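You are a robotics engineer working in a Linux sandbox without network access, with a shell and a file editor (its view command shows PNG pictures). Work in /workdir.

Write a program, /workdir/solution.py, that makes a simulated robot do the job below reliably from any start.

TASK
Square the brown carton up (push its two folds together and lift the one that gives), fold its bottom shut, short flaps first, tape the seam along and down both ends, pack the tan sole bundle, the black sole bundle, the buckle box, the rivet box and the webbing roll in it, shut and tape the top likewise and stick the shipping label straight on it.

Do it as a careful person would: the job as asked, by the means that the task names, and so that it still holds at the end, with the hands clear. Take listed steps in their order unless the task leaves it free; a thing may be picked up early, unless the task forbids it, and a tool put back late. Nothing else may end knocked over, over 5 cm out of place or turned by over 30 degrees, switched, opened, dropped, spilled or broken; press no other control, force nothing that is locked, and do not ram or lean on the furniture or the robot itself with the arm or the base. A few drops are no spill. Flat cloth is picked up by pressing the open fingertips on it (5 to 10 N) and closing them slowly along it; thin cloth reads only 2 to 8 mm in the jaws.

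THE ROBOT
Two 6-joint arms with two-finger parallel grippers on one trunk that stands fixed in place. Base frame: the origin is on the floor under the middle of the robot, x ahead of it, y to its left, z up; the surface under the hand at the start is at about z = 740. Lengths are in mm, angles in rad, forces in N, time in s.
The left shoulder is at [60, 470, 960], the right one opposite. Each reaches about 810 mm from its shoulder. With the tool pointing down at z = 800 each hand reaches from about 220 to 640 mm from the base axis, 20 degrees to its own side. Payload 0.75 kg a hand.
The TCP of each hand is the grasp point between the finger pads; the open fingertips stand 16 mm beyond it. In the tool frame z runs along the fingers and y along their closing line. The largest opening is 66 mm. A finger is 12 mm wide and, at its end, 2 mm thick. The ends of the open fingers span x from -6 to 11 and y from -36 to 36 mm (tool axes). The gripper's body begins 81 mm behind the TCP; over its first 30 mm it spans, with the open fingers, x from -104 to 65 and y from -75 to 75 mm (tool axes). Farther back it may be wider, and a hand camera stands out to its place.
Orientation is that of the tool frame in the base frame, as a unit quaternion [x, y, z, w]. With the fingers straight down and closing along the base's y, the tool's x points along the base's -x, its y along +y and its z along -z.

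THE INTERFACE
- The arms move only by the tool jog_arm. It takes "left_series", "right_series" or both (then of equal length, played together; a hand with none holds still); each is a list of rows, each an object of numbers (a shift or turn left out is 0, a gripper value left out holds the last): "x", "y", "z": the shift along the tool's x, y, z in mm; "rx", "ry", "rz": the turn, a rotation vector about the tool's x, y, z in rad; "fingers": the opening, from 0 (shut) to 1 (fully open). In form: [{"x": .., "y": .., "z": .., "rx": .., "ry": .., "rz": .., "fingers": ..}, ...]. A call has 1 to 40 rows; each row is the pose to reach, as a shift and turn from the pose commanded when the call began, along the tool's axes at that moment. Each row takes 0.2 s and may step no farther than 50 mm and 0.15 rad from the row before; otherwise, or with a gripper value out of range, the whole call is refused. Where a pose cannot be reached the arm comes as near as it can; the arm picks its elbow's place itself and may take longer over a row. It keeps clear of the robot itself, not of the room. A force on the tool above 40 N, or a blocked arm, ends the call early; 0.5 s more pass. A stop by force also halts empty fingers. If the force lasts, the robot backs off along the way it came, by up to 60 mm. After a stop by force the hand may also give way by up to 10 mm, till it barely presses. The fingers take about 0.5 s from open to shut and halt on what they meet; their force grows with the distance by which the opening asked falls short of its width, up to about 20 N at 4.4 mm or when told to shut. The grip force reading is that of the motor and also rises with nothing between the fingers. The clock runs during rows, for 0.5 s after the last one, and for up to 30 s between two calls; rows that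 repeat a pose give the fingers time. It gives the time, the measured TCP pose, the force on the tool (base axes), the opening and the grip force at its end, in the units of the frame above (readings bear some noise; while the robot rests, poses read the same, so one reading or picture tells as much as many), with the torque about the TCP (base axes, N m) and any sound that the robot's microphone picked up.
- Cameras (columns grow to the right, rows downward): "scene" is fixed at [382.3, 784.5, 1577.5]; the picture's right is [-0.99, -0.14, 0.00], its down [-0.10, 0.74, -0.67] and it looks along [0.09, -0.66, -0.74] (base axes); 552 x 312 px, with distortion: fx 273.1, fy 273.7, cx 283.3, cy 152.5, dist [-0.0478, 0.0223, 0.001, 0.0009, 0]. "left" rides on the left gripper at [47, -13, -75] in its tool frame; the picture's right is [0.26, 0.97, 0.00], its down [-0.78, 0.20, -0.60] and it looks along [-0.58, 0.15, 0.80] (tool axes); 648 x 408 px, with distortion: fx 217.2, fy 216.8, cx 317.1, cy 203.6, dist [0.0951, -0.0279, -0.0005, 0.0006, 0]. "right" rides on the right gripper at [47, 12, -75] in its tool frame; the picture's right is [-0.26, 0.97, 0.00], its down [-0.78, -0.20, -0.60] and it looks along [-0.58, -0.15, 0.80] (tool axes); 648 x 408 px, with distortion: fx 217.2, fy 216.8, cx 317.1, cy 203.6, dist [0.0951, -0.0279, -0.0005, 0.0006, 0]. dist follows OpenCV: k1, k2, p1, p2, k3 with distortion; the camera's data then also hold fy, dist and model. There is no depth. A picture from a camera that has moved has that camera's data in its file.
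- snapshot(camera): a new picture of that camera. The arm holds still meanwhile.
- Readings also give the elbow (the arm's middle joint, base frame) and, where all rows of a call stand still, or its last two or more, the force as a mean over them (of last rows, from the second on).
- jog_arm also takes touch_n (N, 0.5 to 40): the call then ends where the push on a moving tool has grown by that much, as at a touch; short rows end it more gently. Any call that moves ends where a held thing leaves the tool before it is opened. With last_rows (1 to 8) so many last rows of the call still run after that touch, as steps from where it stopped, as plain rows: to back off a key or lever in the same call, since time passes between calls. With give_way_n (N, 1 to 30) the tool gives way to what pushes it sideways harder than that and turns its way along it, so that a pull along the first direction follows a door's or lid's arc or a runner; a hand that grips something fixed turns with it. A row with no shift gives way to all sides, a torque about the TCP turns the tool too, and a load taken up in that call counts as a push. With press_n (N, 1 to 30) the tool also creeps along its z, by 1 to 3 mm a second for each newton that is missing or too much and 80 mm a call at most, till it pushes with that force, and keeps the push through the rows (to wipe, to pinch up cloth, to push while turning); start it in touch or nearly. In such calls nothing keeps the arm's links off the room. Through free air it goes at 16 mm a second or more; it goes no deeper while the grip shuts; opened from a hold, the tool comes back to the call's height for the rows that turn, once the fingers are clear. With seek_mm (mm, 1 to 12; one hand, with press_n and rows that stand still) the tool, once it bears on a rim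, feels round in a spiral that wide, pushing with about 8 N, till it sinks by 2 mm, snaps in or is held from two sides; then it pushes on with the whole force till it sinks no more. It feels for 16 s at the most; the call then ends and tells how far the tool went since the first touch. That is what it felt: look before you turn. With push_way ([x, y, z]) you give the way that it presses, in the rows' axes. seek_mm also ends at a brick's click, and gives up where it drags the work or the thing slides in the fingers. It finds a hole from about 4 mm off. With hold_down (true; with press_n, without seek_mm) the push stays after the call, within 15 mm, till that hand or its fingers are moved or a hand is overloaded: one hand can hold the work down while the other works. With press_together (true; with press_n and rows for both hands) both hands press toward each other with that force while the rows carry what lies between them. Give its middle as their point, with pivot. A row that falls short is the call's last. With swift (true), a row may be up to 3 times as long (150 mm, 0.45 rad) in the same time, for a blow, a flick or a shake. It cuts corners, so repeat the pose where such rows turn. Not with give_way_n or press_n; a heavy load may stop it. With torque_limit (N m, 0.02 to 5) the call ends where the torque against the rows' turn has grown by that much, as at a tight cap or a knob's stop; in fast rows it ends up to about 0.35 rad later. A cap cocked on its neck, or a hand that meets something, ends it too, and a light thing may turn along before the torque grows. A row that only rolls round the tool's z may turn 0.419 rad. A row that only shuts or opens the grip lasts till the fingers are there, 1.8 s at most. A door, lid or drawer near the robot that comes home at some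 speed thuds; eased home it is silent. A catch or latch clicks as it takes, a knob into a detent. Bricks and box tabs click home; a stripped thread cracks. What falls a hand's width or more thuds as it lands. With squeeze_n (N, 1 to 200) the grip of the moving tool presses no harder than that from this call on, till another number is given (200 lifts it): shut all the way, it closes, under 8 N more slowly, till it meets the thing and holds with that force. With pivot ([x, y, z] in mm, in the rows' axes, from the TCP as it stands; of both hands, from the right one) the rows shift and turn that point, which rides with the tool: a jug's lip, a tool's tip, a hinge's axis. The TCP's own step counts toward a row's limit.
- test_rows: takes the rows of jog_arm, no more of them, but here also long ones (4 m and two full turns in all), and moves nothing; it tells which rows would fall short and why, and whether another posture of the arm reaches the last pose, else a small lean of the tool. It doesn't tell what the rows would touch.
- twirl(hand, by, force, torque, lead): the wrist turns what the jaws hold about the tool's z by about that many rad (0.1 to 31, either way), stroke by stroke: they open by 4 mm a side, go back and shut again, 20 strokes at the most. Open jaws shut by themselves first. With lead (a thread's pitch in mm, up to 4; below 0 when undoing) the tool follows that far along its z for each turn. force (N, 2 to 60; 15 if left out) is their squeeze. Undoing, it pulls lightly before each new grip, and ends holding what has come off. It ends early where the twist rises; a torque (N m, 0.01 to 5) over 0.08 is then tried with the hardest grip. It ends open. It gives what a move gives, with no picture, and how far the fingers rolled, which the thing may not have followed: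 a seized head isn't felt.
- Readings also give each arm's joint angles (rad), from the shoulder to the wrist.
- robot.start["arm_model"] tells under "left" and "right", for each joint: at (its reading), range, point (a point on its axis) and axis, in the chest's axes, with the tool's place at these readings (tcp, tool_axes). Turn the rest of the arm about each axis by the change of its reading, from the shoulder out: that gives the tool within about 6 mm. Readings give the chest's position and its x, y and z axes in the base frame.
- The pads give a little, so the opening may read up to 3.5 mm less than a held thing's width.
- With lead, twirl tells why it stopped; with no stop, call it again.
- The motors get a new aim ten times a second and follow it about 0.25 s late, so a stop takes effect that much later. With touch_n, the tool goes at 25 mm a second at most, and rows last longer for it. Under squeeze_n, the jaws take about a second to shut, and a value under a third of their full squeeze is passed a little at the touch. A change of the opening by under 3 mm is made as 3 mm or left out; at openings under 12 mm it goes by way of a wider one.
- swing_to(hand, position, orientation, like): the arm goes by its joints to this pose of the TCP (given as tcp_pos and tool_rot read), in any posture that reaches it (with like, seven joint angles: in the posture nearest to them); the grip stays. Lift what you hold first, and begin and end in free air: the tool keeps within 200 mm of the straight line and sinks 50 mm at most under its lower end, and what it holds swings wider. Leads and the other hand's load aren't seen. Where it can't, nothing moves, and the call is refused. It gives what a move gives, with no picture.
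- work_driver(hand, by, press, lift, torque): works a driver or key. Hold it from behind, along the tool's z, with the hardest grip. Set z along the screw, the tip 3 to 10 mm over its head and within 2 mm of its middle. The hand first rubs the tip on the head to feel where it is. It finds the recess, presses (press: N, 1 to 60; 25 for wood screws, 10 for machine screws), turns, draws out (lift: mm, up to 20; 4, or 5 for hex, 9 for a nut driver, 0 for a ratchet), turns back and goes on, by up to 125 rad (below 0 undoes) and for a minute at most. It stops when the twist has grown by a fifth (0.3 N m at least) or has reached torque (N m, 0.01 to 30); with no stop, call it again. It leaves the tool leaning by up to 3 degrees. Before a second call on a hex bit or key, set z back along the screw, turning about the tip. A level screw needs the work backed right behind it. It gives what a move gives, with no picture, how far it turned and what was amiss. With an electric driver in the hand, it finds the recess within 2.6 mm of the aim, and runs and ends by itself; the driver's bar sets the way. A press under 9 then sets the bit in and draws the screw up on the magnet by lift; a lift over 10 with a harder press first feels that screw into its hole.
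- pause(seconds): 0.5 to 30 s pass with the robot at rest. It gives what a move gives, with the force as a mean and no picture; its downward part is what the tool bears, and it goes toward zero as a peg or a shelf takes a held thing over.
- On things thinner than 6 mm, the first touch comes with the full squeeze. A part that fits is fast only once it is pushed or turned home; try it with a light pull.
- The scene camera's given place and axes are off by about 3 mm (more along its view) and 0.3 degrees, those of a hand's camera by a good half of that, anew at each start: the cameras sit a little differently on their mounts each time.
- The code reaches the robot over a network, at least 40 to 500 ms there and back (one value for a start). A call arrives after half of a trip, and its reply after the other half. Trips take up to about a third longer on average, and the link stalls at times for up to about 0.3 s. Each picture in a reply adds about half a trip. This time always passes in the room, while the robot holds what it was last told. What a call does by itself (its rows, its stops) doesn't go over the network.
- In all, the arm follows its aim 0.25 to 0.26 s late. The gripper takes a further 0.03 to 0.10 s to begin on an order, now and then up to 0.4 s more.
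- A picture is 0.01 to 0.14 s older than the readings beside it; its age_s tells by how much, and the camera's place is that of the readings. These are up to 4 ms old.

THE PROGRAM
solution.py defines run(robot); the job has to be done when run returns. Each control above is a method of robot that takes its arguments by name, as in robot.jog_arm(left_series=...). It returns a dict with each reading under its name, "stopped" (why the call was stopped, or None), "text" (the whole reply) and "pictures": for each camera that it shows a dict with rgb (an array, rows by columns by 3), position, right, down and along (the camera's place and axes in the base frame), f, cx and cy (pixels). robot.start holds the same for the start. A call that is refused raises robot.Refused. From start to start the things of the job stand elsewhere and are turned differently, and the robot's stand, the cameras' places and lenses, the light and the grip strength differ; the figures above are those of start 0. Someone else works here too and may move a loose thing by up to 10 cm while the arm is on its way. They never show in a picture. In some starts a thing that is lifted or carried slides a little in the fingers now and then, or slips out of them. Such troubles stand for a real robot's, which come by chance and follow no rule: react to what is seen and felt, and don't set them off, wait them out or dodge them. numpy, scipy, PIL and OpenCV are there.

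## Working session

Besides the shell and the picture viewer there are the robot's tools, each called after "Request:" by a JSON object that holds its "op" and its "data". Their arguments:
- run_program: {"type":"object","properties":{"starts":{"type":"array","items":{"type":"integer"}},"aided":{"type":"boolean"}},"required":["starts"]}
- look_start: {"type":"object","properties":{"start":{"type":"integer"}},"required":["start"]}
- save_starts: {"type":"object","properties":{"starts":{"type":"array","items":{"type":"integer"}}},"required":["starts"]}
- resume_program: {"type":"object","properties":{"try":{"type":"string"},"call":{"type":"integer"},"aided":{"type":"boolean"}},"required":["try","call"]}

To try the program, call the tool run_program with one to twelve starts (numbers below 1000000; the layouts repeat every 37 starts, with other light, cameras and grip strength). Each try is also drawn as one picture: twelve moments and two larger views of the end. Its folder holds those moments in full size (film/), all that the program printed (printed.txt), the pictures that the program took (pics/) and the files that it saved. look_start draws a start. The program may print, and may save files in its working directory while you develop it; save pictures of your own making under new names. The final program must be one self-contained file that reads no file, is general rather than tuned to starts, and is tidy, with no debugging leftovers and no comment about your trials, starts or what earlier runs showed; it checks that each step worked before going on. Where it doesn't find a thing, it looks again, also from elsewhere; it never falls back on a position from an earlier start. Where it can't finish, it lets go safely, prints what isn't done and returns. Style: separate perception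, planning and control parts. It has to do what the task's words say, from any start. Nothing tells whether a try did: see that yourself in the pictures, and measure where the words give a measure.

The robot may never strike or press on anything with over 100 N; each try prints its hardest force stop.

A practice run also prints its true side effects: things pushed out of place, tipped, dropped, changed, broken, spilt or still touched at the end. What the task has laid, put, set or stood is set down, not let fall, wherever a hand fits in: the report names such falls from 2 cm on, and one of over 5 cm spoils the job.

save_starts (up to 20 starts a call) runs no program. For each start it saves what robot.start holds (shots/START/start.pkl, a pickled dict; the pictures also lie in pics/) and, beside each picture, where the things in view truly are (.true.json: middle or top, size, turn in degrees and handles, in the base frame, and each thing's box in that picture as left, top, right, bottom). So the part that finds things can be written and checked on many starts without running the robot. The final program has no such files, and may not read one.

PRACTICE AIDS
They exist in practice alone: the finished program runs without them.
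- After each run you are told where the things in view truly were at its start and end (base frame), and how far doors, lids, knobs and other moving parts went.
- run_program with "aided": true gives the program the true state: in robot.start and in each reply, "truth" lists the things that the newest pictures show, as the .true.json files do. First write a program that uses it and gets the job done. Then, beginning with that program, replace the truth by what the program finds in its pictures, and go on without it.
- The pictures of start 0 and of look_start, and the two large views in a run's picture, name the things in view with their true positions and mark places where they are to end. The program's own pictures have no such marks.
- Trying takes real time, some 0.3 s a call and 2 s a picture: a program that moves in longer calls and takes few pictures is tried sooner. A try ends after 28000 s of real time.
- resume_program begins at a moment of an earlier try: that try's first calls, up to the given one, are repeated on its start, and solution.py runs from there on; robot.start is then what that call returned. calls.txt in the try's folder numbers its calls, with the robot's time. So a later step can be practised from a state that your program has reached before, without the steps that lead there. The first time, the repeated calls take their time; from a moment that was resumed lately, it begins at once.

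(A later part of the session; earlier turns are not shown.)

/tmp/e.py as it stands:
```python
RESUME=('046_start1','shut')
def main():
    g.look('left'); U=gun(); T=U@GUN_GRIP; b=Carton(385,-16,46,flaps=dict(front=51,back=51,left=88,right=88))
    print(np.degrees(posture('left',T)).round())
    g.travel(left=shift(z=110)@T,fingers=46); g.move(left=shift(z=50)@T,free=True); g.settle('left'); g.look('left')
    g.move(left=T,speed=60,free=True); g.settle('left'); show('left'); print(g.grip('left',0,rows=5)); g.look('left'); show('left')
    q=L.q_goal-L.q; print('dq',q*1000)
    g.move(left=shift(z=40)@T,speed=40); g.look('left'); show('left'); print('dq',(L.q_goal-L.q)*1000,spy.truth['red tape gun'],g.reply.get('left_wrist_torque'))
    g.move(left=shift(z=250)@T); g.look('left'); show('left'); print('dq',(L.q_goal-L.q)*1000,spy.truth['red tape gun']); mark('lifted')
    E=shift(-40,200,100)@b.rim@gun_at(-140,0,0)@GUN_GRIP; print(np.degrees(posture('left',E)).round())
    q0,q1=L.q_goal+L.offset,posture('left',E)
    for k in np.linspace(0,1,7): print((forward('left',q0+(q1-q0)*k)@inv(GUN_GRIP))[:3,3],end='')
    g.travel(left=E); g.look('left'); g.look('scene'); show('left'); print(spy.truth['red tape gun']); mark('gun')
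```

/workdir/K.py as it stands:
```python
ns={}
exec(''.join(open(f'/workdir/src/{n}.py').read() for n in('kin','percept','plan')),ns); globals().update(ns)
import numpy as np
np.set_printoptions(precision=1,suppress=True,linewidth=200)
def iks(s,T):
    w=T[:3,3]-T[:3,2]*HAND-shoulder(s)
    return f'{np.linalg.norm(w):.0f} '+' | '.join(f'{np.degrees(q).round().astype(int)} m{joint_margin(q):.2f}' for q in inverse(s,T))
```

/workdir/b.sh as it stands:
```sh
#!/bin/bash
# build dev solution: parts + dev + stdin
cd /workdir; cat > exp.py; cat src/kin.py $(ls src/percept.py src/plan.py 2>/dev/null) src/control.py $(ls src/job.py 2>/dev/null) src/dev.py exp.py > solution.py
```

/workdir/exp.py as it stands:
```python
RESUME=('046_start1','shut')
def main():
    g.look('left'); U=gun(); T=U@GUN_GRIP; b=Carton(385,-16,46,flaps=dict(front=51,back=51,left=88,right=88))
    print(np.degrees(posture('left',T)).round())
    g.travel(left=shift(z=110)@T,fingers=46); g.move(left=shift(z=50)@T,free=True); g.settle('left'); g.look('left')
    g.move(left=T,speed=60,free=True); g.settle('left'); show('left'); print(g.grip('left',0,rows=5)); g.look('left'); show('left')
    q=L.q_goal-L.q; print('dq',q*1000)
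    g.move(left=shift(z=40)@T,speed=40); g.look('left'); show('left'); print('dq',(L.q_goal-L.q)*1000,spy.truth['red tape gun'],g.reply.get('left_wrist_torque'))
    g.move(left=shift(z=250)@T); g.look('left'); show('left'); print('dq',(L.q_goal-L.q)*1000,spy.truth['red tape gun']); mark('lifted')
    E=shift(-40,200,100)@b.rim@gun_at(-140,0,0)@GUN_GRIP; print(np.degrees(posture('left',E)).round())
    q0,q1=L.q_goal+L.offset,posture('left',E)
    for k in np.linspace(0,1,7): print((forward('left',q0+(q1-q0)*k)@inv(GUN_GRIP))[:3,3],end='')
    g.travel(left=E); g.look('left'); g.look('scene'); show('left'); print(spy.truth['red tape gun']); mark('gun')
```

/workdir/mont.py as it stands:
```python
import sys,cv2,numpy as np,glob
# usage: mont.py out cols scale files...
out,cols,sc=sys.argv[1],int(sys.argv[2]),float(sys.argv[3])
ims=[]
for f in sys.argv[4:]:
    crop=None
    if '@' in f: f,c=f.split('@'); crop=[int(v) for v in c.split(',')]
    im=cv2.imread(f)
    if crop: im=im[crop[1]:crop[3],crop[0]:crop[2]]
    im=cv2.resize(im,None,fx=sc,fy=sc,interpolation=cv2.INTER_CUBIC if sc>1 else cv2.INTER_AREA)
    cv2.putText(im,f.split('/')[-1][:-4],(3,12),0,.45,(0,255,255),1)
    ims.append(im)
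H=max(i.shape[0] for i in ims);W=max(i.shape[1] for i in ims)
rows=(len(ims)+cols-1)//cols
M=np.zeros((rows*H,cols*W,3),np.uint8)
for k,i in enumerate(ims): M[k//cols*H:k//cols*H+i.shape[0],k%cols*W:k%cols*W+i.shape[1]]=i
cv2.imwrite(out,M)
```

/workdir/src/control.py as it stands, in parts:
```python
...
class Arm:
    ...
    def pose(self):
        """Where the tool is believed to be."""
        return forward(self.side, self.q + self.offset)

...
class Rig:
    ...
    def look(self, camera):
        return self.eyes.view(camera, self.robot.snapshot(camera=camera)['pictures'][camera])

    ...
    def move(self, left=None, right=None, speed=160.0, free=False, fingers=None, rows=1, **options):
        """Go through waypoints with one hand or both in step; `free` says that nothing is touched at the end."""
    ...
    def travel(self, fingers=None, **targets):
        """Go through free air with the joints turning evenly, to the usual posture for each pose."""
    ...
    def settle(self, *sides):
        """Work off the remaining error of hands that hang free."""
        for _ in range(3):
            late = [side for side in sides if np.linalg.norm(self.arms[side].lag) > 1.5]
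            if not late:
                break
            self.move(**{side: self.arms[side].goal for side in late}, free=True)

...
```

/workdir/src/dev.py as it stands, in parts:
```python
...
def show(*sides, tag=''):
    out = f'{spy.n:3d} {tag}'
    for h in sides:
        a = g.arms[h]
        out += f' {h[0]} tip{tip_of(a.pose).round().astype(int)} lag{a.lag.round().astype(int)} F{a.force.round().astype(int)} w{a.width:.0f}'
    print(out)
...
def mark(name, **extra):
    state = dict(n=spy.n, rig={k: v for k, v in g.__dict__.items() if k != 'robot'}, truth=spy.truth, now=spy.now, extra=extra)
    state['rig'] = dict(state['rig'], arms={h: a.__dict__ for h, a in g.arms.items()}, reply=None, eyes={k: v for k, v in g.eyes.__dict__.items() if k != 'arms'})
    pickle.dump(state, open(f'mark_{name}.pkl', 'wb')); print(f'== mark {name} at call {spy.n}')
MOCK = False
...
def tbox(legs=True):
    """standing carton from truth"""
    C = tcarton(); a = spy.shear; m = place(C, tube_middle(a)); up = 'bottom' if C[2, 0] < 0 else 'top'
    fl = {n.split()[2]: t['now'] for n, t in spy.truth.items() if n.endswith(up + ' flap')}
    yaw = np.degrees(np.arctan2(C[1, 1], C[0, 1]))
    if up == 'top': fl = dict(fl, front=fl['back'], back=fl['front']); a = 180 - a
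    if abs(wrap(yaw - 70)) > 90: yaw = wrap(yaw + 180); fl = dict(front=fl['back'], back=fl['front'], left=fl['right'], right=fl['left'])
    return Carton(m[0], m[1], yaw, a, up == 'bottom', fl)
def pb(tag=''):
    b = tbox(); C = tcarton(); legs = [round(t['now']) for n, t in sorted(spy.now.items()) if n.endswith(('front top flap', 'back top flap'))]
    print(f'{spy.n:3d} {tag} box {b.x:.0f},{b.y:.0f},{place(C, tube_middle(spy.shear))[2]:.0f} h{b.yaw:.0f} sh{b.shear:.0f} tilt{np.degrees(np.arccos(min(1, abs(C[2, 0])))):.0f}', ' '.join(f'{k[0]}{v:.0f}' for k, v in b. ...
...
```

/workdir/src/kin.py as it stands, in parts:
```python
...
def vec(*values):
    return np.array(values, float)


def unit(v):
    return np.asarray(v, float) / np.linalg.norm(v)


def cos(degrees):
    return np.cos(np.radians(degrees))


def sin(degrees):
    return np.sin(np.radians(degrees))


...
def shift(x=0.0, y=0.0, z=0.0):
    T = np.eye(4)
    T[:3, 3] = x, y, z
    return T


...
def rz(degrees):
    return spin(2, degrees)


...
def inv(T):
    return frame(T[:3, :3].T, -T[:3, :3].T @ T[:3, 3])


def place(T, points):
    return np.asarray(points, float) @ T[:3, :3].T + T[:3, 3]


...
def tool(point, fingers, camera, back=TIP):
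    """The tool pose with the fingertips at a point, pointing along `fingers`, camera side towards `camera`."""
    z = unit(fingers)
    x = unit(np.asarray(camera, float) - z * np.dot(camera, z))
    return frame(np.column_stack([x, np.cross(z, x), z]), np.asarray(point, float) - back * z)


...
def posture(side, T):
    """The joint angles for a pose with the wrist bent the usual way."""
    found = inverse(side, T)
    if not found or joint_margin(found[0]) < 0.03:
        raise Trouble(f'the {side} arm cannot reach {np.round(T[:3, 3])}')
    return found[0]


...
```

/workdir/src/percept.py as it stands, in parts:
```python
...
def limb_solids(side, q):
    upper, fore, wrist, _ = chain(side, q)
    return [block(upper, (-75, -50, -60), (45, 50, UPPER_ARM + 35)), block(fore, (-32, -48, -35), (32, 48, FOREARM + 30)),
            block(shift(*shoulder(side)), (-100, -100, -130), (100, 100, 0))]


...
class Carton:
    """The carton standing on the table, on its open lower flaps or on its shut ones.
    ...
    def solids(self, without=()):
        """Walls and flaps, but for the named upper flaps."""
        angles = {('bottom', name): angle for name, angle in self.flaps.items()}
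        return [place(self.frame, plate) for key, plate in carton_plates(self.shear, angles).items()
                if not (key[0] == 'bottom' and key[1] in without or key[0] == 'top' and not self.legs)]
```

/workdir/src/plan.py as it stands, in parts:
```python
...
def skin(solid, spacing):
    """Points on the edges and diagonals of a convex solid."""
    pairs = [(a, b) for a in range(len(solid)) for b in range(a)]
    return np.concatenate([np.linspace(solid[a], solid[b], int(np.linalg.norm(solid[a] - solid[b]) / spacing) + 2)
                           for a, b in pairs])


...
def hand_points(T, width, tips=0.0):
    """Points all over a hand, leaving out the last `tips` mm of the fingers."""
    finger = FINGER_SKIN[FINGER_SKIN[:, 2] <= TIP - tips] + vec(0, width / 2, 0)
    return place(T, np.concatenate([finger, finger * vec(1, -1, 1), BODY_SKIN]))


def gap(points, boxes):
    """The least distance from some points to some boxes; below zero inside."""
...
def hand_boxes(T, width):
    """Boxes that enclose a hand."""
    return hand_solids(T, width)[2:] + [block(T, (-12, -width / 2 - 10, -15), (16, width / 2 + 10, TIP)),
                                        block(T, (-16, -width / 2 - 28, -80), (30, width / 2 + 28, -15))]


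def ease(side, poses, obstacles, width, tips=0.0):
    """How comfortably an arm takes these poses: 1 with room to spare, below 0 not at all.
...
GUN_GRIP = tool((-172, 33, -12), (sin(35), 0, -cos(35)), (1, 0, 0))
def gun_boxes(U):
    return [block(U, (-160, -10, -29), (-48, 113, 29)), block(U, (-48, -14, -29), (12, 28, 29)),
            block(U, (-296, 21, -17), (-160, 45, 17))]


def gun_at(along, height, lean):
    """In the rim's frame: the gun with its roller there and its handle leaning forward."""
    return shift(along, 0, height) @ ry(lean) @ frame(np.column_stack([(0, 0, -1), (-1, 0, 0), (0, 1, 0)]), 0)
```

Request:
{"op": "resume_program", "data": {"try": "runs/046_start1", "call": 205, "aided": true}}

```text
start 1: the program ran to its end; ended at 428 s after 15 calls; force stops 0; side effects: tape gun is still touched; picture: runs/047_start1/film.png
truly, at the start (base frame, mm): tan sole bundle middle [405.0, -250.0, 768.0], turned -87.0 degrees; brown carton inside top [395.0, 100.0, 823.0], turned -90.0 degrees; black sole bundle middle [405.0, -340.0, 768.0], turned -87.0 degrees; buckle box middle [560.0, -242.0, 767.0], turned -94.0 degrees; rivet box middle [560.0, -320.0, 765.0], turned -94.0 degrees; webbing roll middle [545.0, -403.0, 761.0], turned -90.0 degrees; shipping label middle [525.0, 460.0, 824.0], turned -90.0 degrees; brown carton right bottom flap middle [353.0, -90.0, 745.0], turned to -0.0 degrees (shut 90.0, open 0.0); brown carton back bottom flap middle [349.0, -60.0, 751.0], turned to 0.0 degrees (shut 90.0, open 0.0); brown carton back wall middle [440.0, -60.0, 751.0], turned to 178.0 degrees (shut 90.0, open 0.0); sample board middle [470.0, -325.0, 744.0], turned -90.0 degrees; brown carton left bottom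 flap middle [353.0, 130.0, 748.0], turned to 0.0 degrees (shut 90.0, open 0.0); brown carton front bottom flap middle [349.0, 100.0, 742.0], turned to 0.0 degrees (shut 90.0, open 0.0); brown carton back top flap middle [531.0, -60.0, 751.0], turned to 0.0 degrees (shut 90.0, open 0.0); brown carton left wall middle [440.0, 130.0, 748.0], turned to 2.0 degrees (shut 90.0, open 0.0); brown carton left top flap middle [527.0, 130.0, 748.0], turned to 0.0 degrees (shut 90.0, open 0.0)
truly, at the end (base frame, mm): brown carton middle [327.0, 42.0, 871.0], turned -134.0 degrees; tan sole bundle middle [405.0, -250.0, 768.0], turned -87.0 degrees; black sole bundle middle [405.0, -340.0, 768.0], turned -87.0 degrees; buckle box middle [560.0, -242.0, 767.0], turned -94.0 degrees; rivet box middle [560.0, -320.0, 765.0], turned -94.0 degrees; webbing roll middle [545.0, -403.0, 761.0], turned -90.0 degrees; shipping label middle [525.0, 460.0, 824.0], turned -90.0 degrees; red tape gun middle [211.0, 47.0, 1155.0], turned 119.0 degrees; brown carton right bottom flap middle [336.0, -68.0, 919.0], turned to 88.3 degrees (shut 90.0, open 0.0); brown carton front bottom flap middle [349.0, 20.0, 948.0], turned to 50.9 degrees (shut 90.0, open 0.0); brown carton right wall middle [307.0, -97.0, 871.0], turned to 88.5 degrees (shut 90.0, open 0.0); brown carton back bottom flap middle [419.0, -52.0, 948.0], turned to 50.9 degrees (shut 90.0, open 0.0); brown carton back wall middle [442.0, -74.0, 871.0], turned to 91.5 degrees (shut 90.0, open 0.0); brown carton left bottom flap middle [433.0, 36.0, 919.0], turned to 88.3 degrees (shut 90.0, open 0.0); brown carton right top flap middle [307.0, -97.0, 784.0], turned to 0.0 degrees (shut 90.0, open 0.0); sample board middle [470.0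, -325.0, 744.0], turned -90.0 degrees
truly, parts that move: brown carton right bottom flap turns from 90 (shut) to 0 (open) degrees: -0 at the start, -0 to 90 on the way, 88.3 at the end; brown carton back bottom flap turns from 90 (shut) to 0 (open) degrees: 0 at the start, 0 to 90.3 on the way, 50.9 at the end; brown carton back wall turns from 90 (shut) to 0 (open) degrees: 178 at the start, 87.7 to 178 on the way, 91.5 at the end; brown carton left bottom flap turns from 90 (shut) to 0 (open) degrees: 0 at the start, 0 to 91.8 on the way, 88.3 at the end; brown carton front bottom flap turns from 90 (shut) to 0 (open) degrees: 0 at the start, 0 to 90.3 on the way, 50.9 at the end; brown carton back top flap turns from 90 (shut) to 0 (open) degrees: 0 at the start, 0 to 0 on the way, 0 at the end; brown carton left wall turns from 90 (shut) to 0 (open) degrees: 2 at the start, 2 to 92.3 on the way, 88.5 at the end; brown carton left top flap turns from 90 (shut) to 0 (open) degrees: 0 at the start, 0 to 0 on the way, 0 at the end
[  36.   22.  133. -102.   20.  -46.]
211  l tip[421 294 766] lag[-1  0  0] F[-1  2  2] w46
21.8
213  l tip[422 294 766] lag[0 0 0] F[-4  3  2] w22
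dq [ -2.1  -1.3   2.5 -16.5  -1.6  16.1]
215  l tip[419 295 800] lag[-3  1 -6] F[ 2 -3 -6] w22
dq [ -0.1 -13.4  -3.9   3.6   4.2 -15.9] {'name': 'red tape gun', 'centre': [450.0, 312.0, 812.0], 'size': [307.0, 125.0, 58.0], 'yaw': 0.0, 'tilt': 1, 'foot_top_z': [781.0, 843.0], 'handles': [[357.0, 294.0, 813.0]]} [-0.14, 0.27, -0.02]
217  l tip[ 419  294 1006] lag[ -3   0 -10] F[ 0 -1 -6] w22
dq [ -0.1 -13.3  -9.9 -10.1  -1.2  -1.5] {'name': 'red tape gun', 'centre': [450.0, 312.0, 1018.0], 'size': [307.0, 125.0, 58.0], 'yaw': 0.0, 'tilt': 1, 'foot_top_z': [986.0, 1051.0], 'handles': [[356.0, 294.0, 1021.0]]}
== mark lifted at call 217
[ 81. -11.  91. -36.  57.  45.]
[ 594.  261. 1028.][ 582.1  265.9 1063.9][ 548.   267.1 1074.6][ 495.3  253.9 1062.9][ 426.3  218.3 1039.4][ 342.7  159.2 1020. ][ 247.7   83.3 1021. ]220  l tip[ 232   50 1183] lag[ -2  -1 -10] F[ 0  0 -7] w22
{'name': 'red tape gun', 'centre': [211.0, 47.0, 1155.0], 'size': [307.0, 125.0, 58.0], 'yaw': 118.0, 'tilt': 89, 'foot_top_z': [1000.0, 1309.0], 'handles': [[224.0, 58.0, 1248.0]]}
== mark gun at call 220
```

```bash
cd /workdir; cat > t3.py <<'E'
from K import *
import itertools
def hold(b,al,tilt,yaw,cam):
    return b.rim@shift(al,0,2)@rz(yaw)@tool((0,0,0),(sin(tilt),0,-cos(tilt)),(cam,0,0))
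def clear(b,H,lean):
    q=posture('right',H); pts=np.concatenate([hand_points(H,66),skin(limb_solids('right',q)[1],25)])
    m=1e9
    for al,h in ((-124,-60),(-124,0),(-112,14),(-75,14)):
        U=b.rim@gun_at(al,h,lean); T=U@GUN_GRIP
        e=ease('left',[T],[],20)
        if e<0.5: return -99
        m=min(m,gap(pts,gun_boxes(U)+hand_boxes(T,22)+limb_solids('left',posture('left',T))[1:2]))
    return m
for legs in (True,False):
  for cx,cy,h in ((385,-16,46),(370,30,60),(370,30,45),(370,30,30),(410,40,45),(410,40,30),(410,-40,45),(410,-40,60),(460,0,45),(460,0,30)):
    b=Carton(cx,cy,h,legs=legs,flaps=dict(front=90,back=90,left=90,right=90)); out=[]
    for lean in (0,-20):
        best=(-1e9,)
        for al,tilt,yaw,cam in itertools.product((40,80),(0,15,30,40),(0,15,30),(1,-1)):
            H=hold(b,al,tilt,yaw,cam)
            if ease('right',[H],b.solids(),66,25)<0.8: continue
            best=max(best,(round(clear(b,H,lean)),al,tilt,yaw,cam))
        out.append(best)
    end=[round(ease('left',[b.rim@gun_at(a,z,l)@GUN_GRIP],[],20),1) for a,z,l in ((112,14,0),(124,0,55),(124,-70,60))]
    print(legs,cx,cy,h,out,end)
E
time python3 t3.py
```

```text
True 385 -16 46 [(-7, 80, 40, 30, 1), (-99, 80, 40, 30, 1)] [1.0, 1.0, 1.0]
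True 370 30 60 [(-12, 40, 30, 30, 1), (-99, 80, 40, 30, 1)] [1.0, 1.0, 1.0]
True 370 30 45 [(-4, 80, 40, 30, 1), (4, 40, 30, 30, 1)] [1.0, 1.0, 1.0]
True 370 30 30 [(-1, 80, 30, 30, -1), (19, 80, 30, 30, -1)] [1.0, 1.0, 1.0]
True 410 40 45 [(-15, 40, 30, 30, 1), (-4, 40, 40, 30, 1)] [1.0, 1.0, 1.0]
True 410 40 30 [(-11, 40, 30, 30, -1), (3, 40, 30, 30, -1)] [1.0, -inf, np.float64(0.0)]
True 410 -40 45 [(-5, 40, 15, 30, 1), (-99, 80, 40, 30, 1)] [1.0, 1.0, 1.0]
True 410 -40 60 [(-99, 80, 40, 30, 1), (-99, 80, 40, 30, 1)] [1.0, 1.0, 1.0]
True 460 0 45 [(-16, 40, 40, 30, 1), (-99, 40, 40, 30, 1)] [1.0, 1.0, 1.0]
True 460 0 30 [(-1, 80, 40, 30, 1), (11, 80, 40, 30, 1)] [1.0, -inf, -inf]
False 385 -16 46 [(-6, 80, 30, 30, 1), (5, 80, 40, 30, 1)] [1.0, 1.0, 1.0]
False 370 30 60 [(-12, 40, 30, 30, 1), (-99, 80, 40, 30, 1)] [1.0, 1.0, 1.0]
False 370 30 45 [(-4, 80, 40, 30, 1), (10, 80, 30, 30, 1)] [np.float64(0.8), 1.0, 1.0]
False 370 30 30 [(1, 80, 30, 30, -1), (26, 40, 15, 30, -1)] [1.0, 1.0, 0.7]
False 410 40 45 [(-5, 80, 40, 30, 1), (1, 40, 30, 30, 1)] [np.float64(0.9), 1.0, 1.0]
False 410 40 30 [(-99, 80, 40, 0, 1), (4, 40, 30, 30, -1)] [1.0, np.float64(0.5), -0.0]
False 410 -40 45 [(-6, 80, 30, 15, -1), (-99, 80, 40, 30, 1)] [1.0, 1.0, 1.0]
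False 410 -40 60 [(-99, 80, 40, 30, 1), (-99, 80, 40, 30, 1)] [1.0, 1.0, 1.0]
False 460 0 45 [(-12, 40, 30, 30, 1), (-6, 40, 30, 15, -1)] [1.0, 1.0, 0.8]
False 460 0 30 [(-99, 80, 40, 30, 1), (12, 80, 40, 30, 1)] [1.0, -inf, -inf]
real	0m6.050s
user	0m6.049s
sys	0m0.104s
```

```bash
cd /workdir; cat > t3.py <<'E'
from K import *
import itertools
def hold(b,al,tilt,yaw,cam):
    return b.rim@shift(al,0,2)@rz(yaw)@tool((0,0,0),(sin(tilt),0,-cos(tilt)),(cam,0,0))
def left(b,lean,G):
    out=[]
    for al,h in ((-124,-60),(-112,14),(-80,14)):
        U=b.rim@gun_at(al,h,lean); T=U@G
        if ease('left',[T],[],20)<0.5: return None
        out+=gun_boxes(U)+hand_boxes(T,22)+limb_solids('left',posture('left',T))[1:2]
    return out
legs=True
for cx,cy,h in ((370,30,60),(370,30,45),(370,30,30),(370,30,15),(370,-30,45),(370,-30,30),(410,40,45),(410,40,30),(410,40,15),(410,-40,45),(410,-40,30),(460,0,45),(460,0,30)):
    b=Carton(cx,cy,h,legs=legs,flaps=dict(front=90,back=90,left=90,right=90)); out=[]
    holds=[]
    for k in itertools.product((0,40,70),(15,30,42),(30,45,60),(1,-1)):
        H=hold(b,*k)
        if ease('right',[H],b.solids(),66,25)>=0.8: holds.append((k,np.concatenate([hand_points(H,66)[::3],skin(limb_solids('right',posture('right',H))[1],40)])))
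    for gt in (10,35):
        G=tool((-176, 33, -12), (sin(gt), 0, -cos(gt)), (1, 0, 0))
        end=min(ease('left',[b.rim@gun_at(a,z,l)@G],[],20) for a,z,l in ((112,14,0),(124,0,55),(124,-70,60)))
        s=f'gt{gt} end{end:.1f}'
        for lean in (0,-20):
            B=left(b,lean,G)
            if B is None: s+=' --'; continue
            for ym in (45,60):
                c=[(round(gap(p,B)),)+k for k,p in holds if k[2]==ym]
                s+=f' {max(c)}'.replace(', ',',') if c else ' none'
        out.append(s)
    print(cx,cy,h,' | '.join(out))
E
time python3 t3.py
```

```text
370 30 60 gt10 end1.0 (-9,40,42,45,1) (-19,0,42,60,1) (-5,40,42,45,1) (-7,0,42,60,1) | gt35 end1.0 (-9,40,42,45,1) (-19,0,42,60,1) --
370 30 45 gt10 end0.1 (20,70,42,45,1) (5,40,42,60,1) (30,70,42,45,1) (15,40,42,60,1) | gt35 end1.0 (20,70,42,45,1) (5,40,42,60,1) (30,70,42,45,1) (15,40,42,60,1)
370 30 30 gt10 end1.0 (20,70,42,45,1) (28,70,42,60,1) (39,70,30,45,1) (41,70,42,60,1) | gt35 end1.0 (20,70,42,45,1) (28,70,42,60,1) (39,70,30,45,1) (41,70,42,60,1)
370 30 15 gt10 end0.8 -- -- | gt35 end-inf (26,70,30,45,-1) (37,70,30,60,1) (50,70,30,45,-1) (53,70,30,60,1)
370 -30 45 gt10 end0.6 (20,70,42,45,1) (28,70,42,60,1) (23,70,42,45,1) (38,70,42,60,1) | gt35 end1.0 (20,70,42,45,1) (28,70,42,60,1) --
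370 -30 30 gt10 end0.8 (20,70,42,45,1) (37,70,30,60,1) (37,70,30,45,1) (51,70,30,60,1) | gt35 end0.6 (20,70,42,45,1) (37,70,30,60,1) (37,70,30,45,1) (51,70,30,60,1)
410 40 45 gt10 end0.5 (-9,40,42,45,1) (-19,0,42,60,1) (6,40,42,45,1) (-3,0,30,60,1) | gt35 end1.0 (-9,40,42,45,1) (-19,0,42,60,1) (6,40,42,45,1) (-3,0,30,60,1)
410 40 30 gt10 end1.0 (20,70,42,45,1) (5,40,42,60,1) (34,70,42,45,1) (15,40,42,60,1) | gt35 end-inf (20,70,42,45,1) (5,40,42,60,1) (34,70,42,45,1) (15,40,42,60,1)
410 40 15 gt10 end-inf (-4,40,30,45,-1) (28,70,42,60,1) -- | gt35 end-inf (-4,40,30,45,-1) (28,70,42,60,1) (22,40,30,45,-1) (41,70,42,60,1)
410 -40 45 gt10 end0.3 (10,70,42,45,1) (20,70,42,60,1) (15,70,42,45,1) (25,70,42,60,1) | gt35 end1.0 (10,70,42,45,1) (20,70,42,60,1) --
410 -40 30 gt10 end0.9 -- (34,70,42,45,1) (43,70,30,60,1) | gt35 end-inf (20,70,42,45,1) (33,70,30,60,1) (34,70,42,45,1) (43,70,30,60,1)
460 0 45 gt10 end0.3 (-9,40,42,45,1) (-19,0,42,60,1) (6,40,42,45,1) (-7,0,42,60,1) | gt35 end1.0 (-9,40,42,45,1) (-19,0,42,60,1) --
460 0 30 gt10 end0.7 -- (34,70,42,45,1) (15,40,42,60,1) | gt35 end-inf (20,70,42,45,1) (5,40,42,60,1) (34,70,42,45,1) (15,40,42,60,1)
real	0m3.763s
user	0m3.852s
sys	0m0.056s
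```

```bash
cd /workdir
cat >> src/dev.py <<'E'
def pg(b,tag=''):
    """believed and true roller place in the rim frame"""
    U=L.pose@inv(GUN_GRIP); t=spy.now.get('red tape gun'); B=inv(b.rim)@U
    s=f'{spy.n:3d} {tag} roller {B[:3,3].round()} lean {np.degrees(np.arctan2(-B[0,0],-B[2,0])):.0f} lag{(U[:3,3]-(L.goal@inv(GUN_GRIP))[:3,3]).round()} F{(inv(b.rim)[:3,:3]@L.force).round()} w{L.width:.1f}'
    if t: s+=f" err c{(inv(b.rim)[:3,:3]@(t['centre']-place(U,(-141,50,0)))).round()} h{(inv(b.rim)[:3,:3]@(t['handles'][0]-place(U,(-234,32,0)))).round()}"
    print(s)
    for n,t in spy.now.items():
        if n not in spy.known: spy.known.add(n); print('NEW',t)
E
./b.sh <<'E'
RESUME=('047_start1','gun')
def main():
    spy.known=set(spy.truth); g.look('scene'); b=tbox(); pb(); pg(b)
    L.weight,L.weight_at,L.push_at=4.0,place(inv(GUN_GRIP),(-130,45,0)),inv(GUN_GRIP)[:3,3]; L.bias*=0
    def hold(h): return b.rim@shift(70,0,h)@rz(42)@tool((0,0,0),(sin(42),0,-cos(42)),(1,0,0))
    g.travel(right=hold(110),fingers=66); g.move(right=hold(70),free=True); g.settle('right'); g.look('right')
    g.move(right=hold(30),speed=40); g.look('scene'); pb(); g.move(right=hold(5),speed=40,push={'right':(0,0,-14)}); g.look('scene'); pb(); show('right'); g.look('right')
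    b=b if MOCK else tbox()
    def at(a,h,l=-5): return b.rim@gun_at(a,h,l)@GUN_GRIP
    def f(x,z): return {'left':b.rim[:3,:3]@(x,0,z)}
    g.move(left=[at(-150,80),at(-150,-55)],free=True); g.move(left=at(-138,-55),speed=40,free=True); g.settle('left'); g.look('scene'); g.look('left'); pg(b); mark('wall')
    g.move(left=at(-125,-55),speed=20); g.move(left=at(-125,-55),rows=3,push=f(4,0)); g.look('scene'); g.look('left'); pg(b); pb()
    g.move(left=at(-125,-5),speed=40); g.look('scene'); g.look('left'); pg(b); pb()
    g.move(left=at(-121,9),speed=30,push=f(3,-2)); g.move(left=at(-112,14),speed=30,push=f(2,-5)); g.look('scene'); pg(b)
    g.move(left=at(-80,14),speed=40,push=f(2,-8)); g.look('scene'); g.look('left'); pg(b); pb(); mark('edge')
E
python3 mock.py 1 2>&1 | tail -13
```

```text
221  box 384,-16,871 h46 sh88 tilt0 f51 l88 b51 r88 legs []
221  roller [-23. 173.  91.] lean -0 lag[-4.  3. -9.] F[ 0. -0. -7.] w21.8 err c[-0. -0.  3.] h[-1.  1.  2.]
226  box 384,-16,871 h46 sh88 tilt0 f51 l88 b51 r88 legs []
228  box 384,-16,871 h46 sh88 tilt0 f51 l88 b51 r88 legs []
228  r tip[433  34 926] lag[0 0 0] F[0 0 0] w66
TROUBLE the left arm cannot reach [ 243. -128. 1182.] [1143] g.move(left=[at(-150,80),at(-150,-55)],free=True); g.move(left=at(-138,-55),speed=40,free=True); g.settle('left'); g.look('scene'); g.look('left'); pg(b); mark('wall')
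```

```bash
cd /workdir; sed 's/\[at(-150,80),at(-150,-55)\]/[shift(*b.rim[:3,1]*130)@at(-150,80),shift(*b.rim[:3,1]*130)@at(-150,-55),at(-150,-55)]/; s/l=-5/l=3/' exp.py > /tmp/e.py; ./b.sh < /tmp/e.py; python3 mock.py 1 2>&1 | grep -i -E -A3 "trouble|row|error|mark"
```

```text
== mark wall at call 233
237  roller [-125.    0.  -55.] lean 3 lag[-0.  0.  0.] F[0. 0. 0.] w66.0 err c[ 93. 169. 146.] h[ 87. 167. 147.]
237  box 384,-16,871 h46 sh88 tilt0 f51 l88 b51 r88 legs []
240  roller [-125.    0.   -5.] lean 3 lag[-0.  0. -0.] F[0. 0. 0.] w66.0 err c[ 93. 169.  96.] h[ 87. 167.  97.]
--
== mark edge at call 246
```

Request:
{"op": "resume_program", "data": {"try": "runs/047_start1", "call": 220, "aided": true}}

```text
start 1: the program ran to its end; ended at 460 s after 32 calls; force stops 0; side effects: carton back bottom is still touched; carton front bottom is still touched; tape gun is still touched; picture: runs/048_start1/film.png
truly, at the start (base frame, mm): tan sole bundle middle [405.0, -250.0, 768.0], turned -87.0 degrees; brown carton inside top [395.0, 100.0, 823.0], turned -90.0 degrees; black sole bundle middle [405.0, -340.0, 768.0], turned -87.0 degrees; buckle box middle [560.0, -242.0, 767.0], turned -94.0 degrees; rivet box middle [560.0, -320.0, 765.0], turned -94.0 degrees; webbing roll middle [545.0, -403.0, 761.0], turned -90.0 degrees; shipping label middle [525.0, 460.0, 824.0], turned -90.0 degrees; brown carton right bottom flap middle [353.0, -90.0, 745.0], turned to -0.0 degrees (shut 90.0, open 0.0); brown carton back bottom flap middle [349.0, -60.0, 751.0], turned to 0.0 degrees (shut 90.0, open 0.0); brown carton back wall middle [440.0, -60.0, 751.0], turned to 178.0 degrees (shut 90.0, open 0.0); sample board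 middle [470.0, -325.0, 744.0], turned -90.0 degrees; brown carton left bottom flap middle [353.0, 130.0, 748.0], turned to 0.0 degrees (shut 90.0, open 0.0); brown carton front bottom flap middle [349.0, 100.0, 742.0], turned to 0.0 degrees (shut 90.0, open 0.0); brown carton back top flap middle [531.0, -60.0, 751.0], turned to 0.0 degrees (shut 90.0, open 0.0); brown carton left wall middle [440.0, 130.0, 748.0], turned to 2.0 degrees (shut 90.0, open 0.0); brown carton left top flap middle [527.0, 130.0, 748.0], turned to 0.0 degrees (shut 90.0, open 0.0)
truly, at the end (base frame, mm): brown carton middle [329.0, 40.0, 871.0], turned -134.0 degrees; brown carton inside top [388.0, -16.0, 916.0], turned -134.0 degrees; black sole bundle middle [405.0, -340.0, 768.0], turned -87.0 degrees; buckle box middle [560.0, -242.0, 767.0], turned -94.0 degrees; rivet box middle [560.0, -320.0, 765.0], turned -94.0 degrees; shipping label middle [525.0, 460.0, 824.0], turned -90.0 degrees; brown carton left bottom flap middle [435.0, 34.0, 918.0], turned to 90.0 degrees (shut 90.0, open 0.0); red tape gun middle [278.0, -118.0, 1077.0], turned -129.0 degrees; brown carton front bottom flap middle [358.0, 12.0, 922.0], turned to 90.3 degrees (shut 90.0, open 0.0); brown carton back bottom flap middle [414.0, -48.0, 922.0], turned to 90.3 degrees (shut 90.0, open 0.0); brown carton left wall middle [464.0, 63.0, 871.0], turned to 88.4 degrees (shut 90.0, open 0.0); brown carton back wall middle [444.0, -76.0, 871.0], turned to 91.6 degrees (shut 90.0, open 0.0); brown carton right bottom flap middle [338.0, -70.0, 918.0], turned to 90.0 degrees (shut 90.0, open 0.0); brown carton left top flap middle [464.0, 63.0, 784.0], turned to 0.0 degrees (shut 90.0, open 0.0); brown carton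 front top flap middle [329.0, 40.0, 780.0], turned to -0.3 degrees (shut 90.0, open 0.0); brown carton right top flap middle [309.0, -98.0, 784.0], turned to 0.0 degrees (shut 90.0, open 0.0)
truly, parts that move: brown carton right bottom flap turns from 90 (shut) to 0 (open) degrees: -0 at the start, -0 to 90 on the way, 90 at the end; brown carton back bottom flap turns from 90 (shut) to 0 (open) degrees: 0 at the start, 0 to 90.3 on the way, 90.3 at the end; brown carton back wall turns from 90 (shut) to 0 (open) degrees: 178 at the start, 91.5 to 178 on the way, 91.6 at the end; brown carton left bottom flap turns from 90 (shut) to 0 (open) degrees: 0 at the start, 0 to 90 on the way, 90 at the end; brown carton front bottom flap turns from 90 (shut) to 0 (open) degrees: 0 at the start, 0 to 90.3 on the way, 90.3 at the end; brown carton back top flap turns from 90 (shut) to 0 (open) degrees: 0 at the start, 0 to 0 on the way, 0 at the end; brown carton left wall turns from 90 (shut) to 0 (open) degrees: 2 at the start, 2 to 88.5 on the way, 88.4 at the end; brown carton left top flap turns from 90 (shut) to 0 (open) degrees: 0 at the start, 0 to 0 on the way, 0 at the end
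221  box 384,-16,871 h46 sh88 tilt0 f51 l88 b51 r88 legs []
221  roller [-23. 173.  91.] lean -0 lag[-4.  3. -9.] F[ 0. -0. -7.] w21.8 err c[-0. -0.  3.] h[-1.  1.  2.]
229  box 385,-16,871 h46 sh88 tilt0 f61 l89 b61 r89 legs [1]
231  box 387,-18,871 h46 sh88 tilt0 f90 l90 b90 r90 legs [0]
231  r tip[429  37 925] lag[-4  2 -1] F[ 1  1 17] w66
239  roller [-136.   -1.  -52.] lean 3 lag[1. 1. 3.] F[ 2.  2. -6.] w21.8 err c[ 0. -2.  3.] h[-1. -0.  3.]
== mark wall at call 239
243  roller [-124.   -0.  -55.] lean 3 lag[1. 1. 0.] F[-9. -8. -2.] w21.8 err c[-1. -1.  1.] h[-1. -1.  1.]
243  box 386,-18,871 h46 sh88 tilt0 f90 l90 b90 r90 legs [0]
246  roller [-123.    1.   -8.] lean 3 lag[ 1.  2. -3.] F[-3.  1. -9.] w21.8 err c[-1. -0.  3.] h[0. 0. 3.]
246  box 386,-18,871 h46 sh88 tilt0 f90 l90 b90 r90 legs [0]
249  roller [-116.    4.    7.] lean 3 lag[-6. -0. -7.] F[-8. -8. -2.] w21.8 err c[-1.  0.  3.] h[-0.  1.  2.]
   !!250 heard: rip
252  roller [-107.   12.    9.] lean 5 lag[-28. -11.  -5.] F[-9. -6.  0.] w22.3 err c[-2. -1.  2.] h[4. 2. 0.]
252  box 386,-18,871 h46 sh88 tilt0 f90 l90 b90 r90 legs [0]
== mark edge at call 252
```

```bash
cd /workdir; python3 mont.py v/a.png 2 1.0 runs/048_start1/p239_left.png runs/048_start1/p243_left.png runs/048_start1/p246_left.png runs/048_start1/p252_left.png; python3 mont.py v/b.png 3 2.0 runs/048_start1/p238_scene.png@180,20,420,240 runs/048_start1/p245_scene.png@180,20,420,240 runs/048_start1/p251_scene.png@180,20,420,240; ls runs/048_start1/*.png
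```

```text
runs/048_start1/film.png
runs/048_start1/p000_scene.png
runs/048_start1/p221_scene.png
runs/048_start1/p227_right.png
runs/048_start1/p229_scene.png
runs/048_start1/p231_scene.png
runs/048_start1/p232_right.png
runs/048_start1/p238_scene.png
runs/048_start1/p239_left.png
runs/048_start1/p242_scene.png
runs/048_start1/p243_left.png
runs/048_start1/p245_scene.png
runs/048_start1/p246_left.png
runs/048_start1/p249_scene.png
runs/048_start1/p251_scene.png
runs/048_start1/p252_left.png
```

View /workdir/v/a.png

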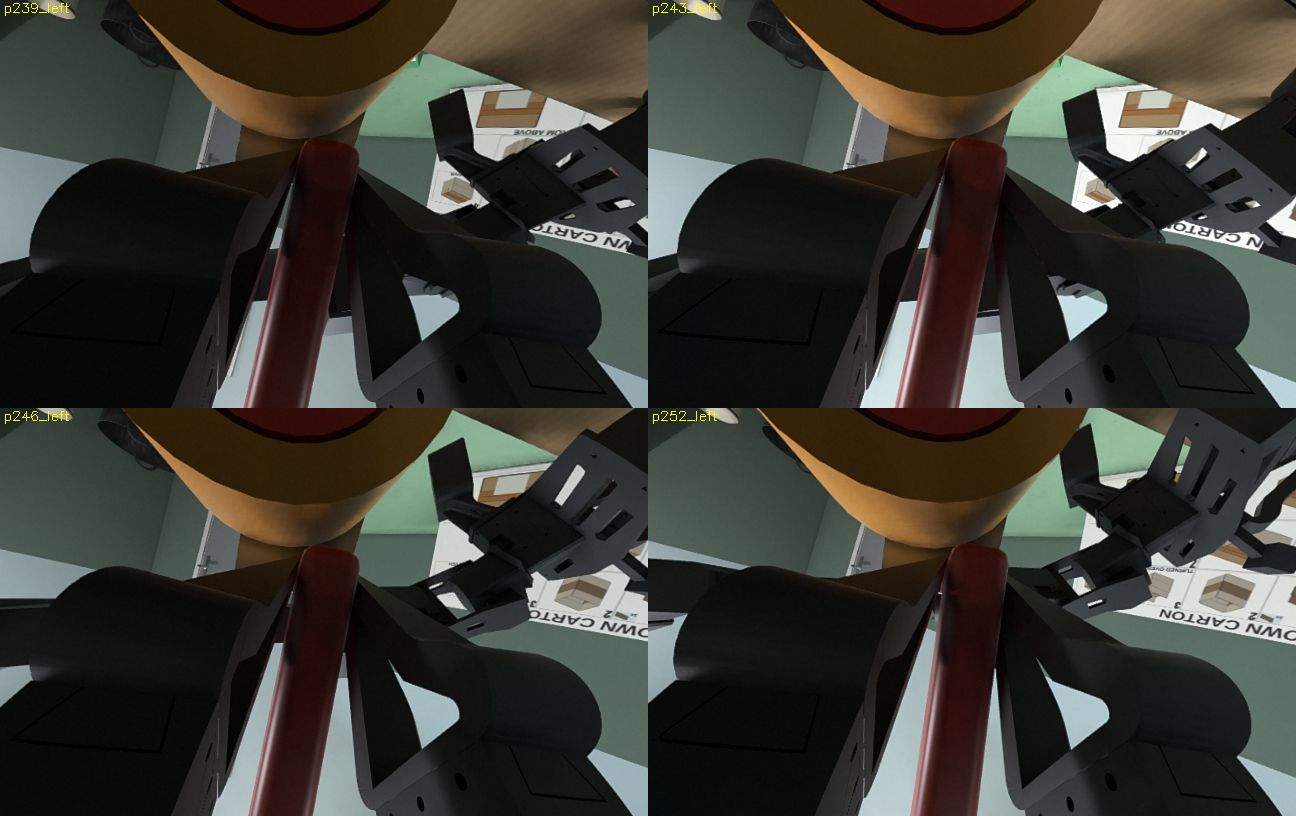

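```bash
cd /workdir; ls runs/048_start1/film | head -20; python3 - <<'E'
import cv2
im=cv2.imread('/workdir/runs/048_start1/film.png'); print(im.shape)
E
```

```text
00_402s.png
01_427s.png
02_428s.png
03_428s.png
04_439s.png
05_440s.png
06_448s.png
07_452s.png
08_454s.png
09_457s.png
10_459s.png
11_460s.png
(1000, 1280, 3)
```

View /workdir/v/b.png

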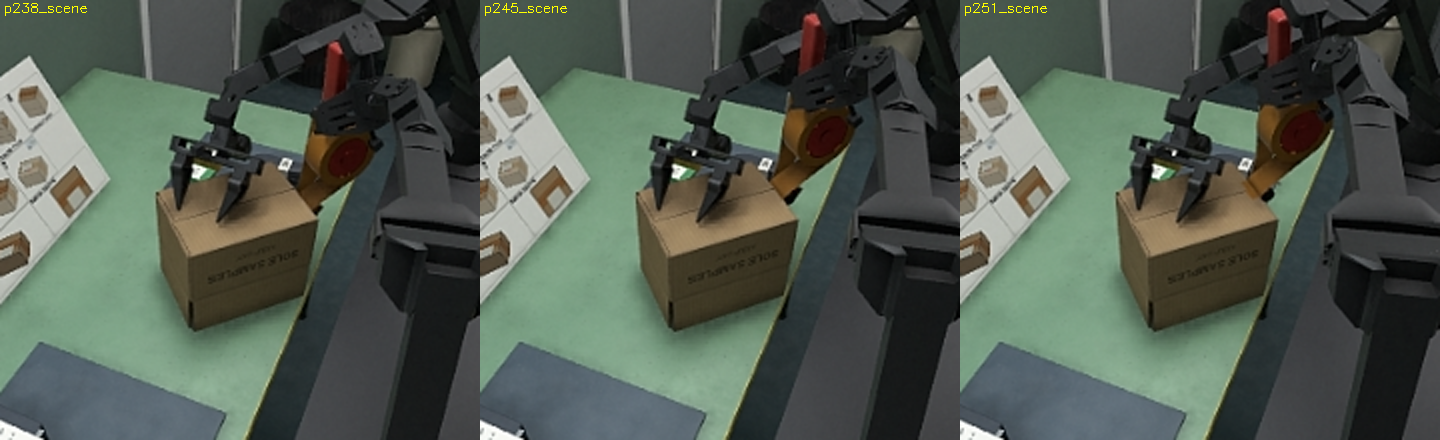

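View /workdir/runs/048_start1/film.png

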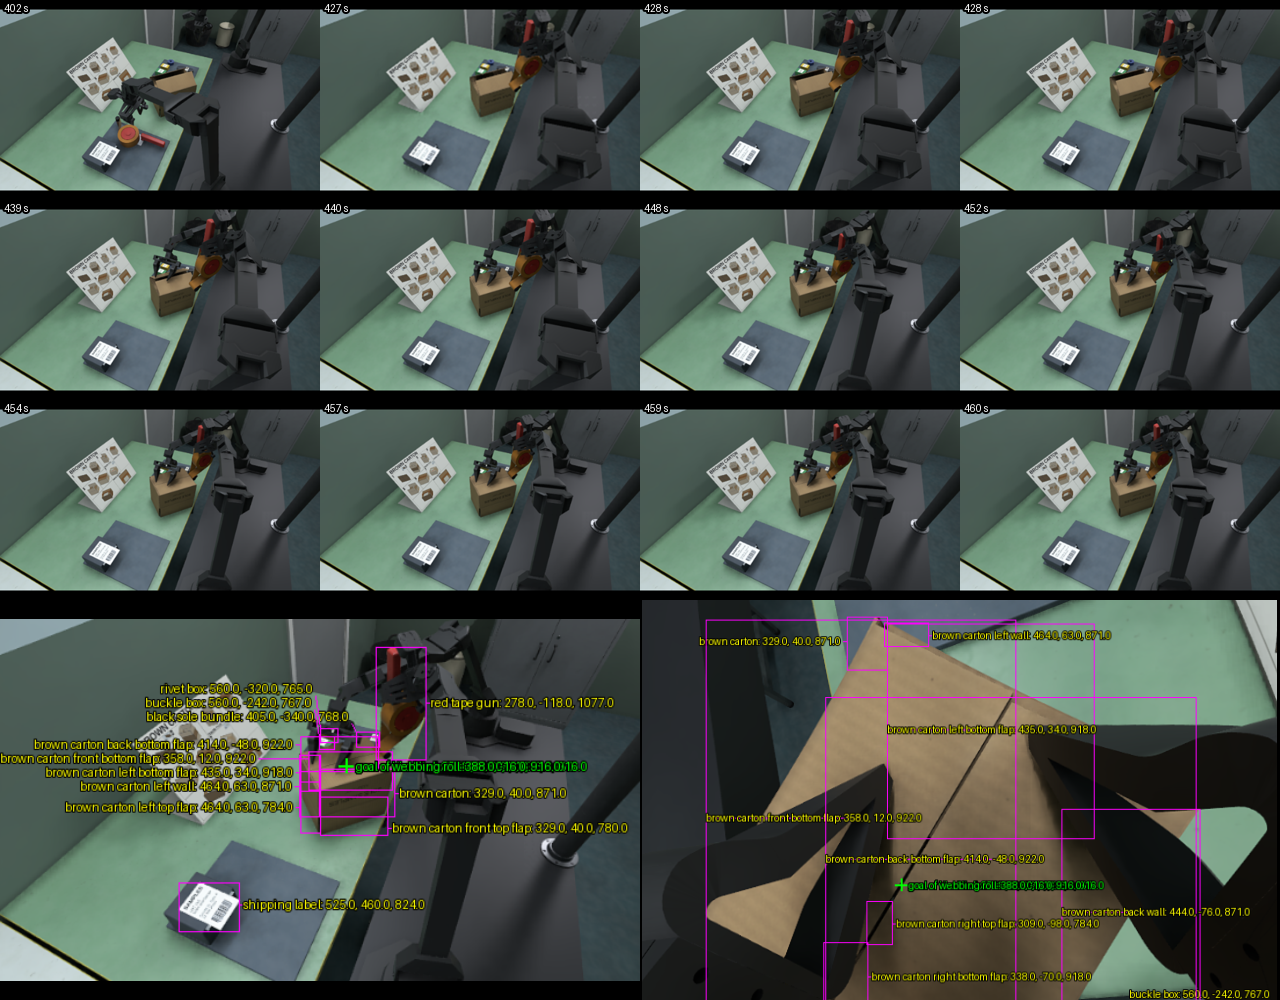

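```bash
cd /workdir; cat >> src/dev.py <<'E'
def peek(side,b,at,frm,dist=120,obst=()):
    d=unit(vec(*at)-vec(*frm)); T=b@tool(vec(*at)-d*dist,d,(0,0,1)); return T
E
./b.sh <<'E'
RESUME=('048_start1','edge')
def main():
    spy.known=set(spy.truth); g.look('scene'); b=tbox(); pg(b)
    g.move(right=R.goal@shift(z=-100),push={'right':(0,0,0)},speed=60); g.look('scene'); pb(); pg(b)
    T=peek('right',b.rim,(-120,0,-20),(-200,-200,40),110)
    g.move(right=shift(*b.rim[:3,1]*-130)@R.goal); g.travel(right=T); g.look('right')
    T=peek('right',b.rim,(-120,0,-25),(-300,-110,10),90)
    g.travel(right=T); g.look('right'); pg(b)
E
python3 mock.py 1 2>&1 | tail -4
```

```text
253  roller [-107.   12.    9.] lean 5 lag[-28. -11.  -5.] F[-9. -6.  0.] w22.3 err c[-2. -1.  2.] h[4. 2. 0.]
255  box 386,-18,871 h46 sh88 tilt0 f90 l90 b90 r90 legs [0]
255  roller [-80.  -0.  14.] lean 3 lag[-0. -0. -0.] F[0. 0. 0.] w66.0 err c[-25.   9.  -1.] h[-15.  10.  -4.]
260  roller [-80.  -0.  14.] lean 3 lag[-0. -0. -0.] F[0. 0. 0.] w66.0 err c[-25.   9.  -1.] h[-15.  10.  -4.]
```

Request:
{"op": "resume_program", "data": {"try": "runs/048_start1", "call": 252, "aided": true}}

```text
start 1: the program ran to its end; ended at 470 s after 8 calls; force stops 0; side effects: tape gun is still touched; picture: runs/049_start1/film.png
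truly, at the start (base frame, mm): tan sole bundle middle [405.0, -250.0, 768.0], turned -87.0 degrees; brown carton inside top [395.0, 100.0, 823.0], turned -90.0 degrees; black sole bundle middle [405.0, -340.0, 768.0], turned -87.0 degrees; buckle box middle [560.0, -242.0, 767.0], turned -94.0 degrees; rivet box middle [560.0, -320.0, 765.0], turned -94.0 degrees; webbing roll middle [545.0, -403.0, 761.0], turned -90.0 degrees; shipping label middle [525.0, 460.0, 824.0], turned -90.0 degrees; brown carton right bottom flap middle [353.0, -90.0, 745.0], turned to -0.0 degrees (shut 90.0, open 0.0); brown carton back bottom flap middle [349.0, -60.0, 751.0], turned to 0.0 degrees (shut 90.0, open 0.0); brown carton back wall middle [440.0, -60.0, 751.0], turned to 178.0 degrees (shut 90.0, open 0.0); sample board middle [470.0, -325.0, 744.0], turned -90.0 degrees; brown carton left bottom flap middle [353.0, 130.0, 748.0], turned to 0.0 degrees (shut 90.0, open 0.0); brown carton front bottom flap middle [349.0, 100.0, 742.0], turned to 0.0 degrees (shut 90.0, open 0.0); brown carton back top flap middle [531.0, -60.0, 751.0], turned to 0.0 degrees (shut 90.0, open 0.0); brown carton left wall middle [440.0, 130.0, 748.0], turned to 2.0 degrees (shut 90.0, open 0.0); brown carton left top flap middle [527.0, 130.0, 748.0], turned to 0.0 degrees (shut 90.0, open 0.0)
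truly, at the end (base frame, mm): brown carton middle [374.0, 66.0, 871.0], turned -137.0 degrees; tan sole bundle middle [405.0, -250.0, 768.0], turned -87.0 degrees; brown carton inside top [430.0, 7.0, 916.0], turned -137.0 degrees; black sole bundle middle [405.0, -340.0, 768.0], turned -87.0 degrees; buckle box middle [560.0, -242.0, 767.0], turned -94.0 degrees; rivet box middle [560.0, -320.0, 765.0], turned -94.0 degrees; webbing roll middle [545.0, -403.0, 761.0], turned -90.0 degrees; shipping label middle [525.0, 460.0, 824.0], turned -90.0 degrees; red tape gun middle [306.0, -102.0, 1071.0], turned -117.0 degrees; brown carton right wall middle [349.0, -71.0, 871.0], turned to 89.6 degrees (shut 90.0, open 0.0); brown carton right bottom flap middle [379.0, -43.0, 920.0], turned to 87.6 degrees (shut 90.0, open 0.0); brown carton right top flap middle [349.0, -71.0, 784.0], turned to 0.0 degrees (shut 90.0, open 0.0); brown carton front bottom flap middle [397.0, 42.0, 947.0], turned to 52.6 degrees (shut 90.0, open 0.0); brown carton back bottom flap middle [464.0, -30.0, 947.0], turned to 52.9 degrees (shut 90.0, open 0.0); brown carton back wall middle [486.0, -54.0, 871.0], turned to 90.4 degrees (shut 90.0, open 0.0); sample board middle [470.0, -325.0, 744.0], turned -90.0 degrees
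truly, parts that move: brown carton right bottom flap turns from 90 (shut) to 0 (open) degrees: -0 at the start, -0 to 90 on the way, 87.6 at the end; brown carton back bottom flap turns from 90 (shut) to 0 (open) degrees: 0 at the start, 0 to 90.3 on the way, 52.9 at the end; brown carton back wall turns from 90 (shut) to 0 (open) degrees: 178 at the start, 90.4 to 178 on the way, 90.4 at the end; brown carton left bottom flap turns from 90 (shut) to 0 (open) degrees: 0 at the start, 0 to 90 on the way, 87.6 at the end; brown carton front bottom flap turns from 90 (shut) to 0 (open) degrees: 0 at the start, 0 to 90.3 on the way, 52.6 at the end; brown carton back top flap turns from 90 (shut) to 0 (open) degrees: 0 at the start, 0 to 1.5 on the way, 1.4 at the end; brown carton left wall turns from 90 (shut) to 0 (open) degrees: 2 at the start, 2 to 89.5 on the way, 89.5 at the end; brown carton left top flap turns from 90 (shut) to 0 (open) degrees: 0 at the start, 0 to 0 on the way, 0 at the end
253  roller [-107.   12.    9.] lean 5 lag[-28. -11.  -5.] F[-9. -6.  0.] w22.3 err c[-2. -1.  2.] h[4. 2. 0.]
   !!254 heard: rip
255  box 429,5,871 h43 sh90 tilt0 f53 l88 b53 r88 legs [2]
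255  roller [-74.   5.   7.] lean 3 lag[ 1.  8. -7.] F[-3. -3. -2.] w21.8 err c[-0. -2. -1.] h[ 0.  1. -1.]
260  roller [-73.   6.   6.] lean 3 lag[ 0.  9. -8.] F[-2. -2. -2.] w21.8 err c[ 0. -2.  1.] h[1. 2. 1.]
```

```bash
cd /workdir; ls runs/049_start1/*.png; python3 mont.py v/a.png 2 1.0 runs/049_start1/p25[89]_right.png runs/049_start1/p260_right.png runs/049_start1/p255_scene.png
```

```text
runs/049_start1/film.png
runs/049_start1/p000_left.png
runs/049_start1/p253_scene.png
runs/049_start1/p255_scene.png
runs/049_start1/p258_right.png
runs/049_start1/p260_right.png
```

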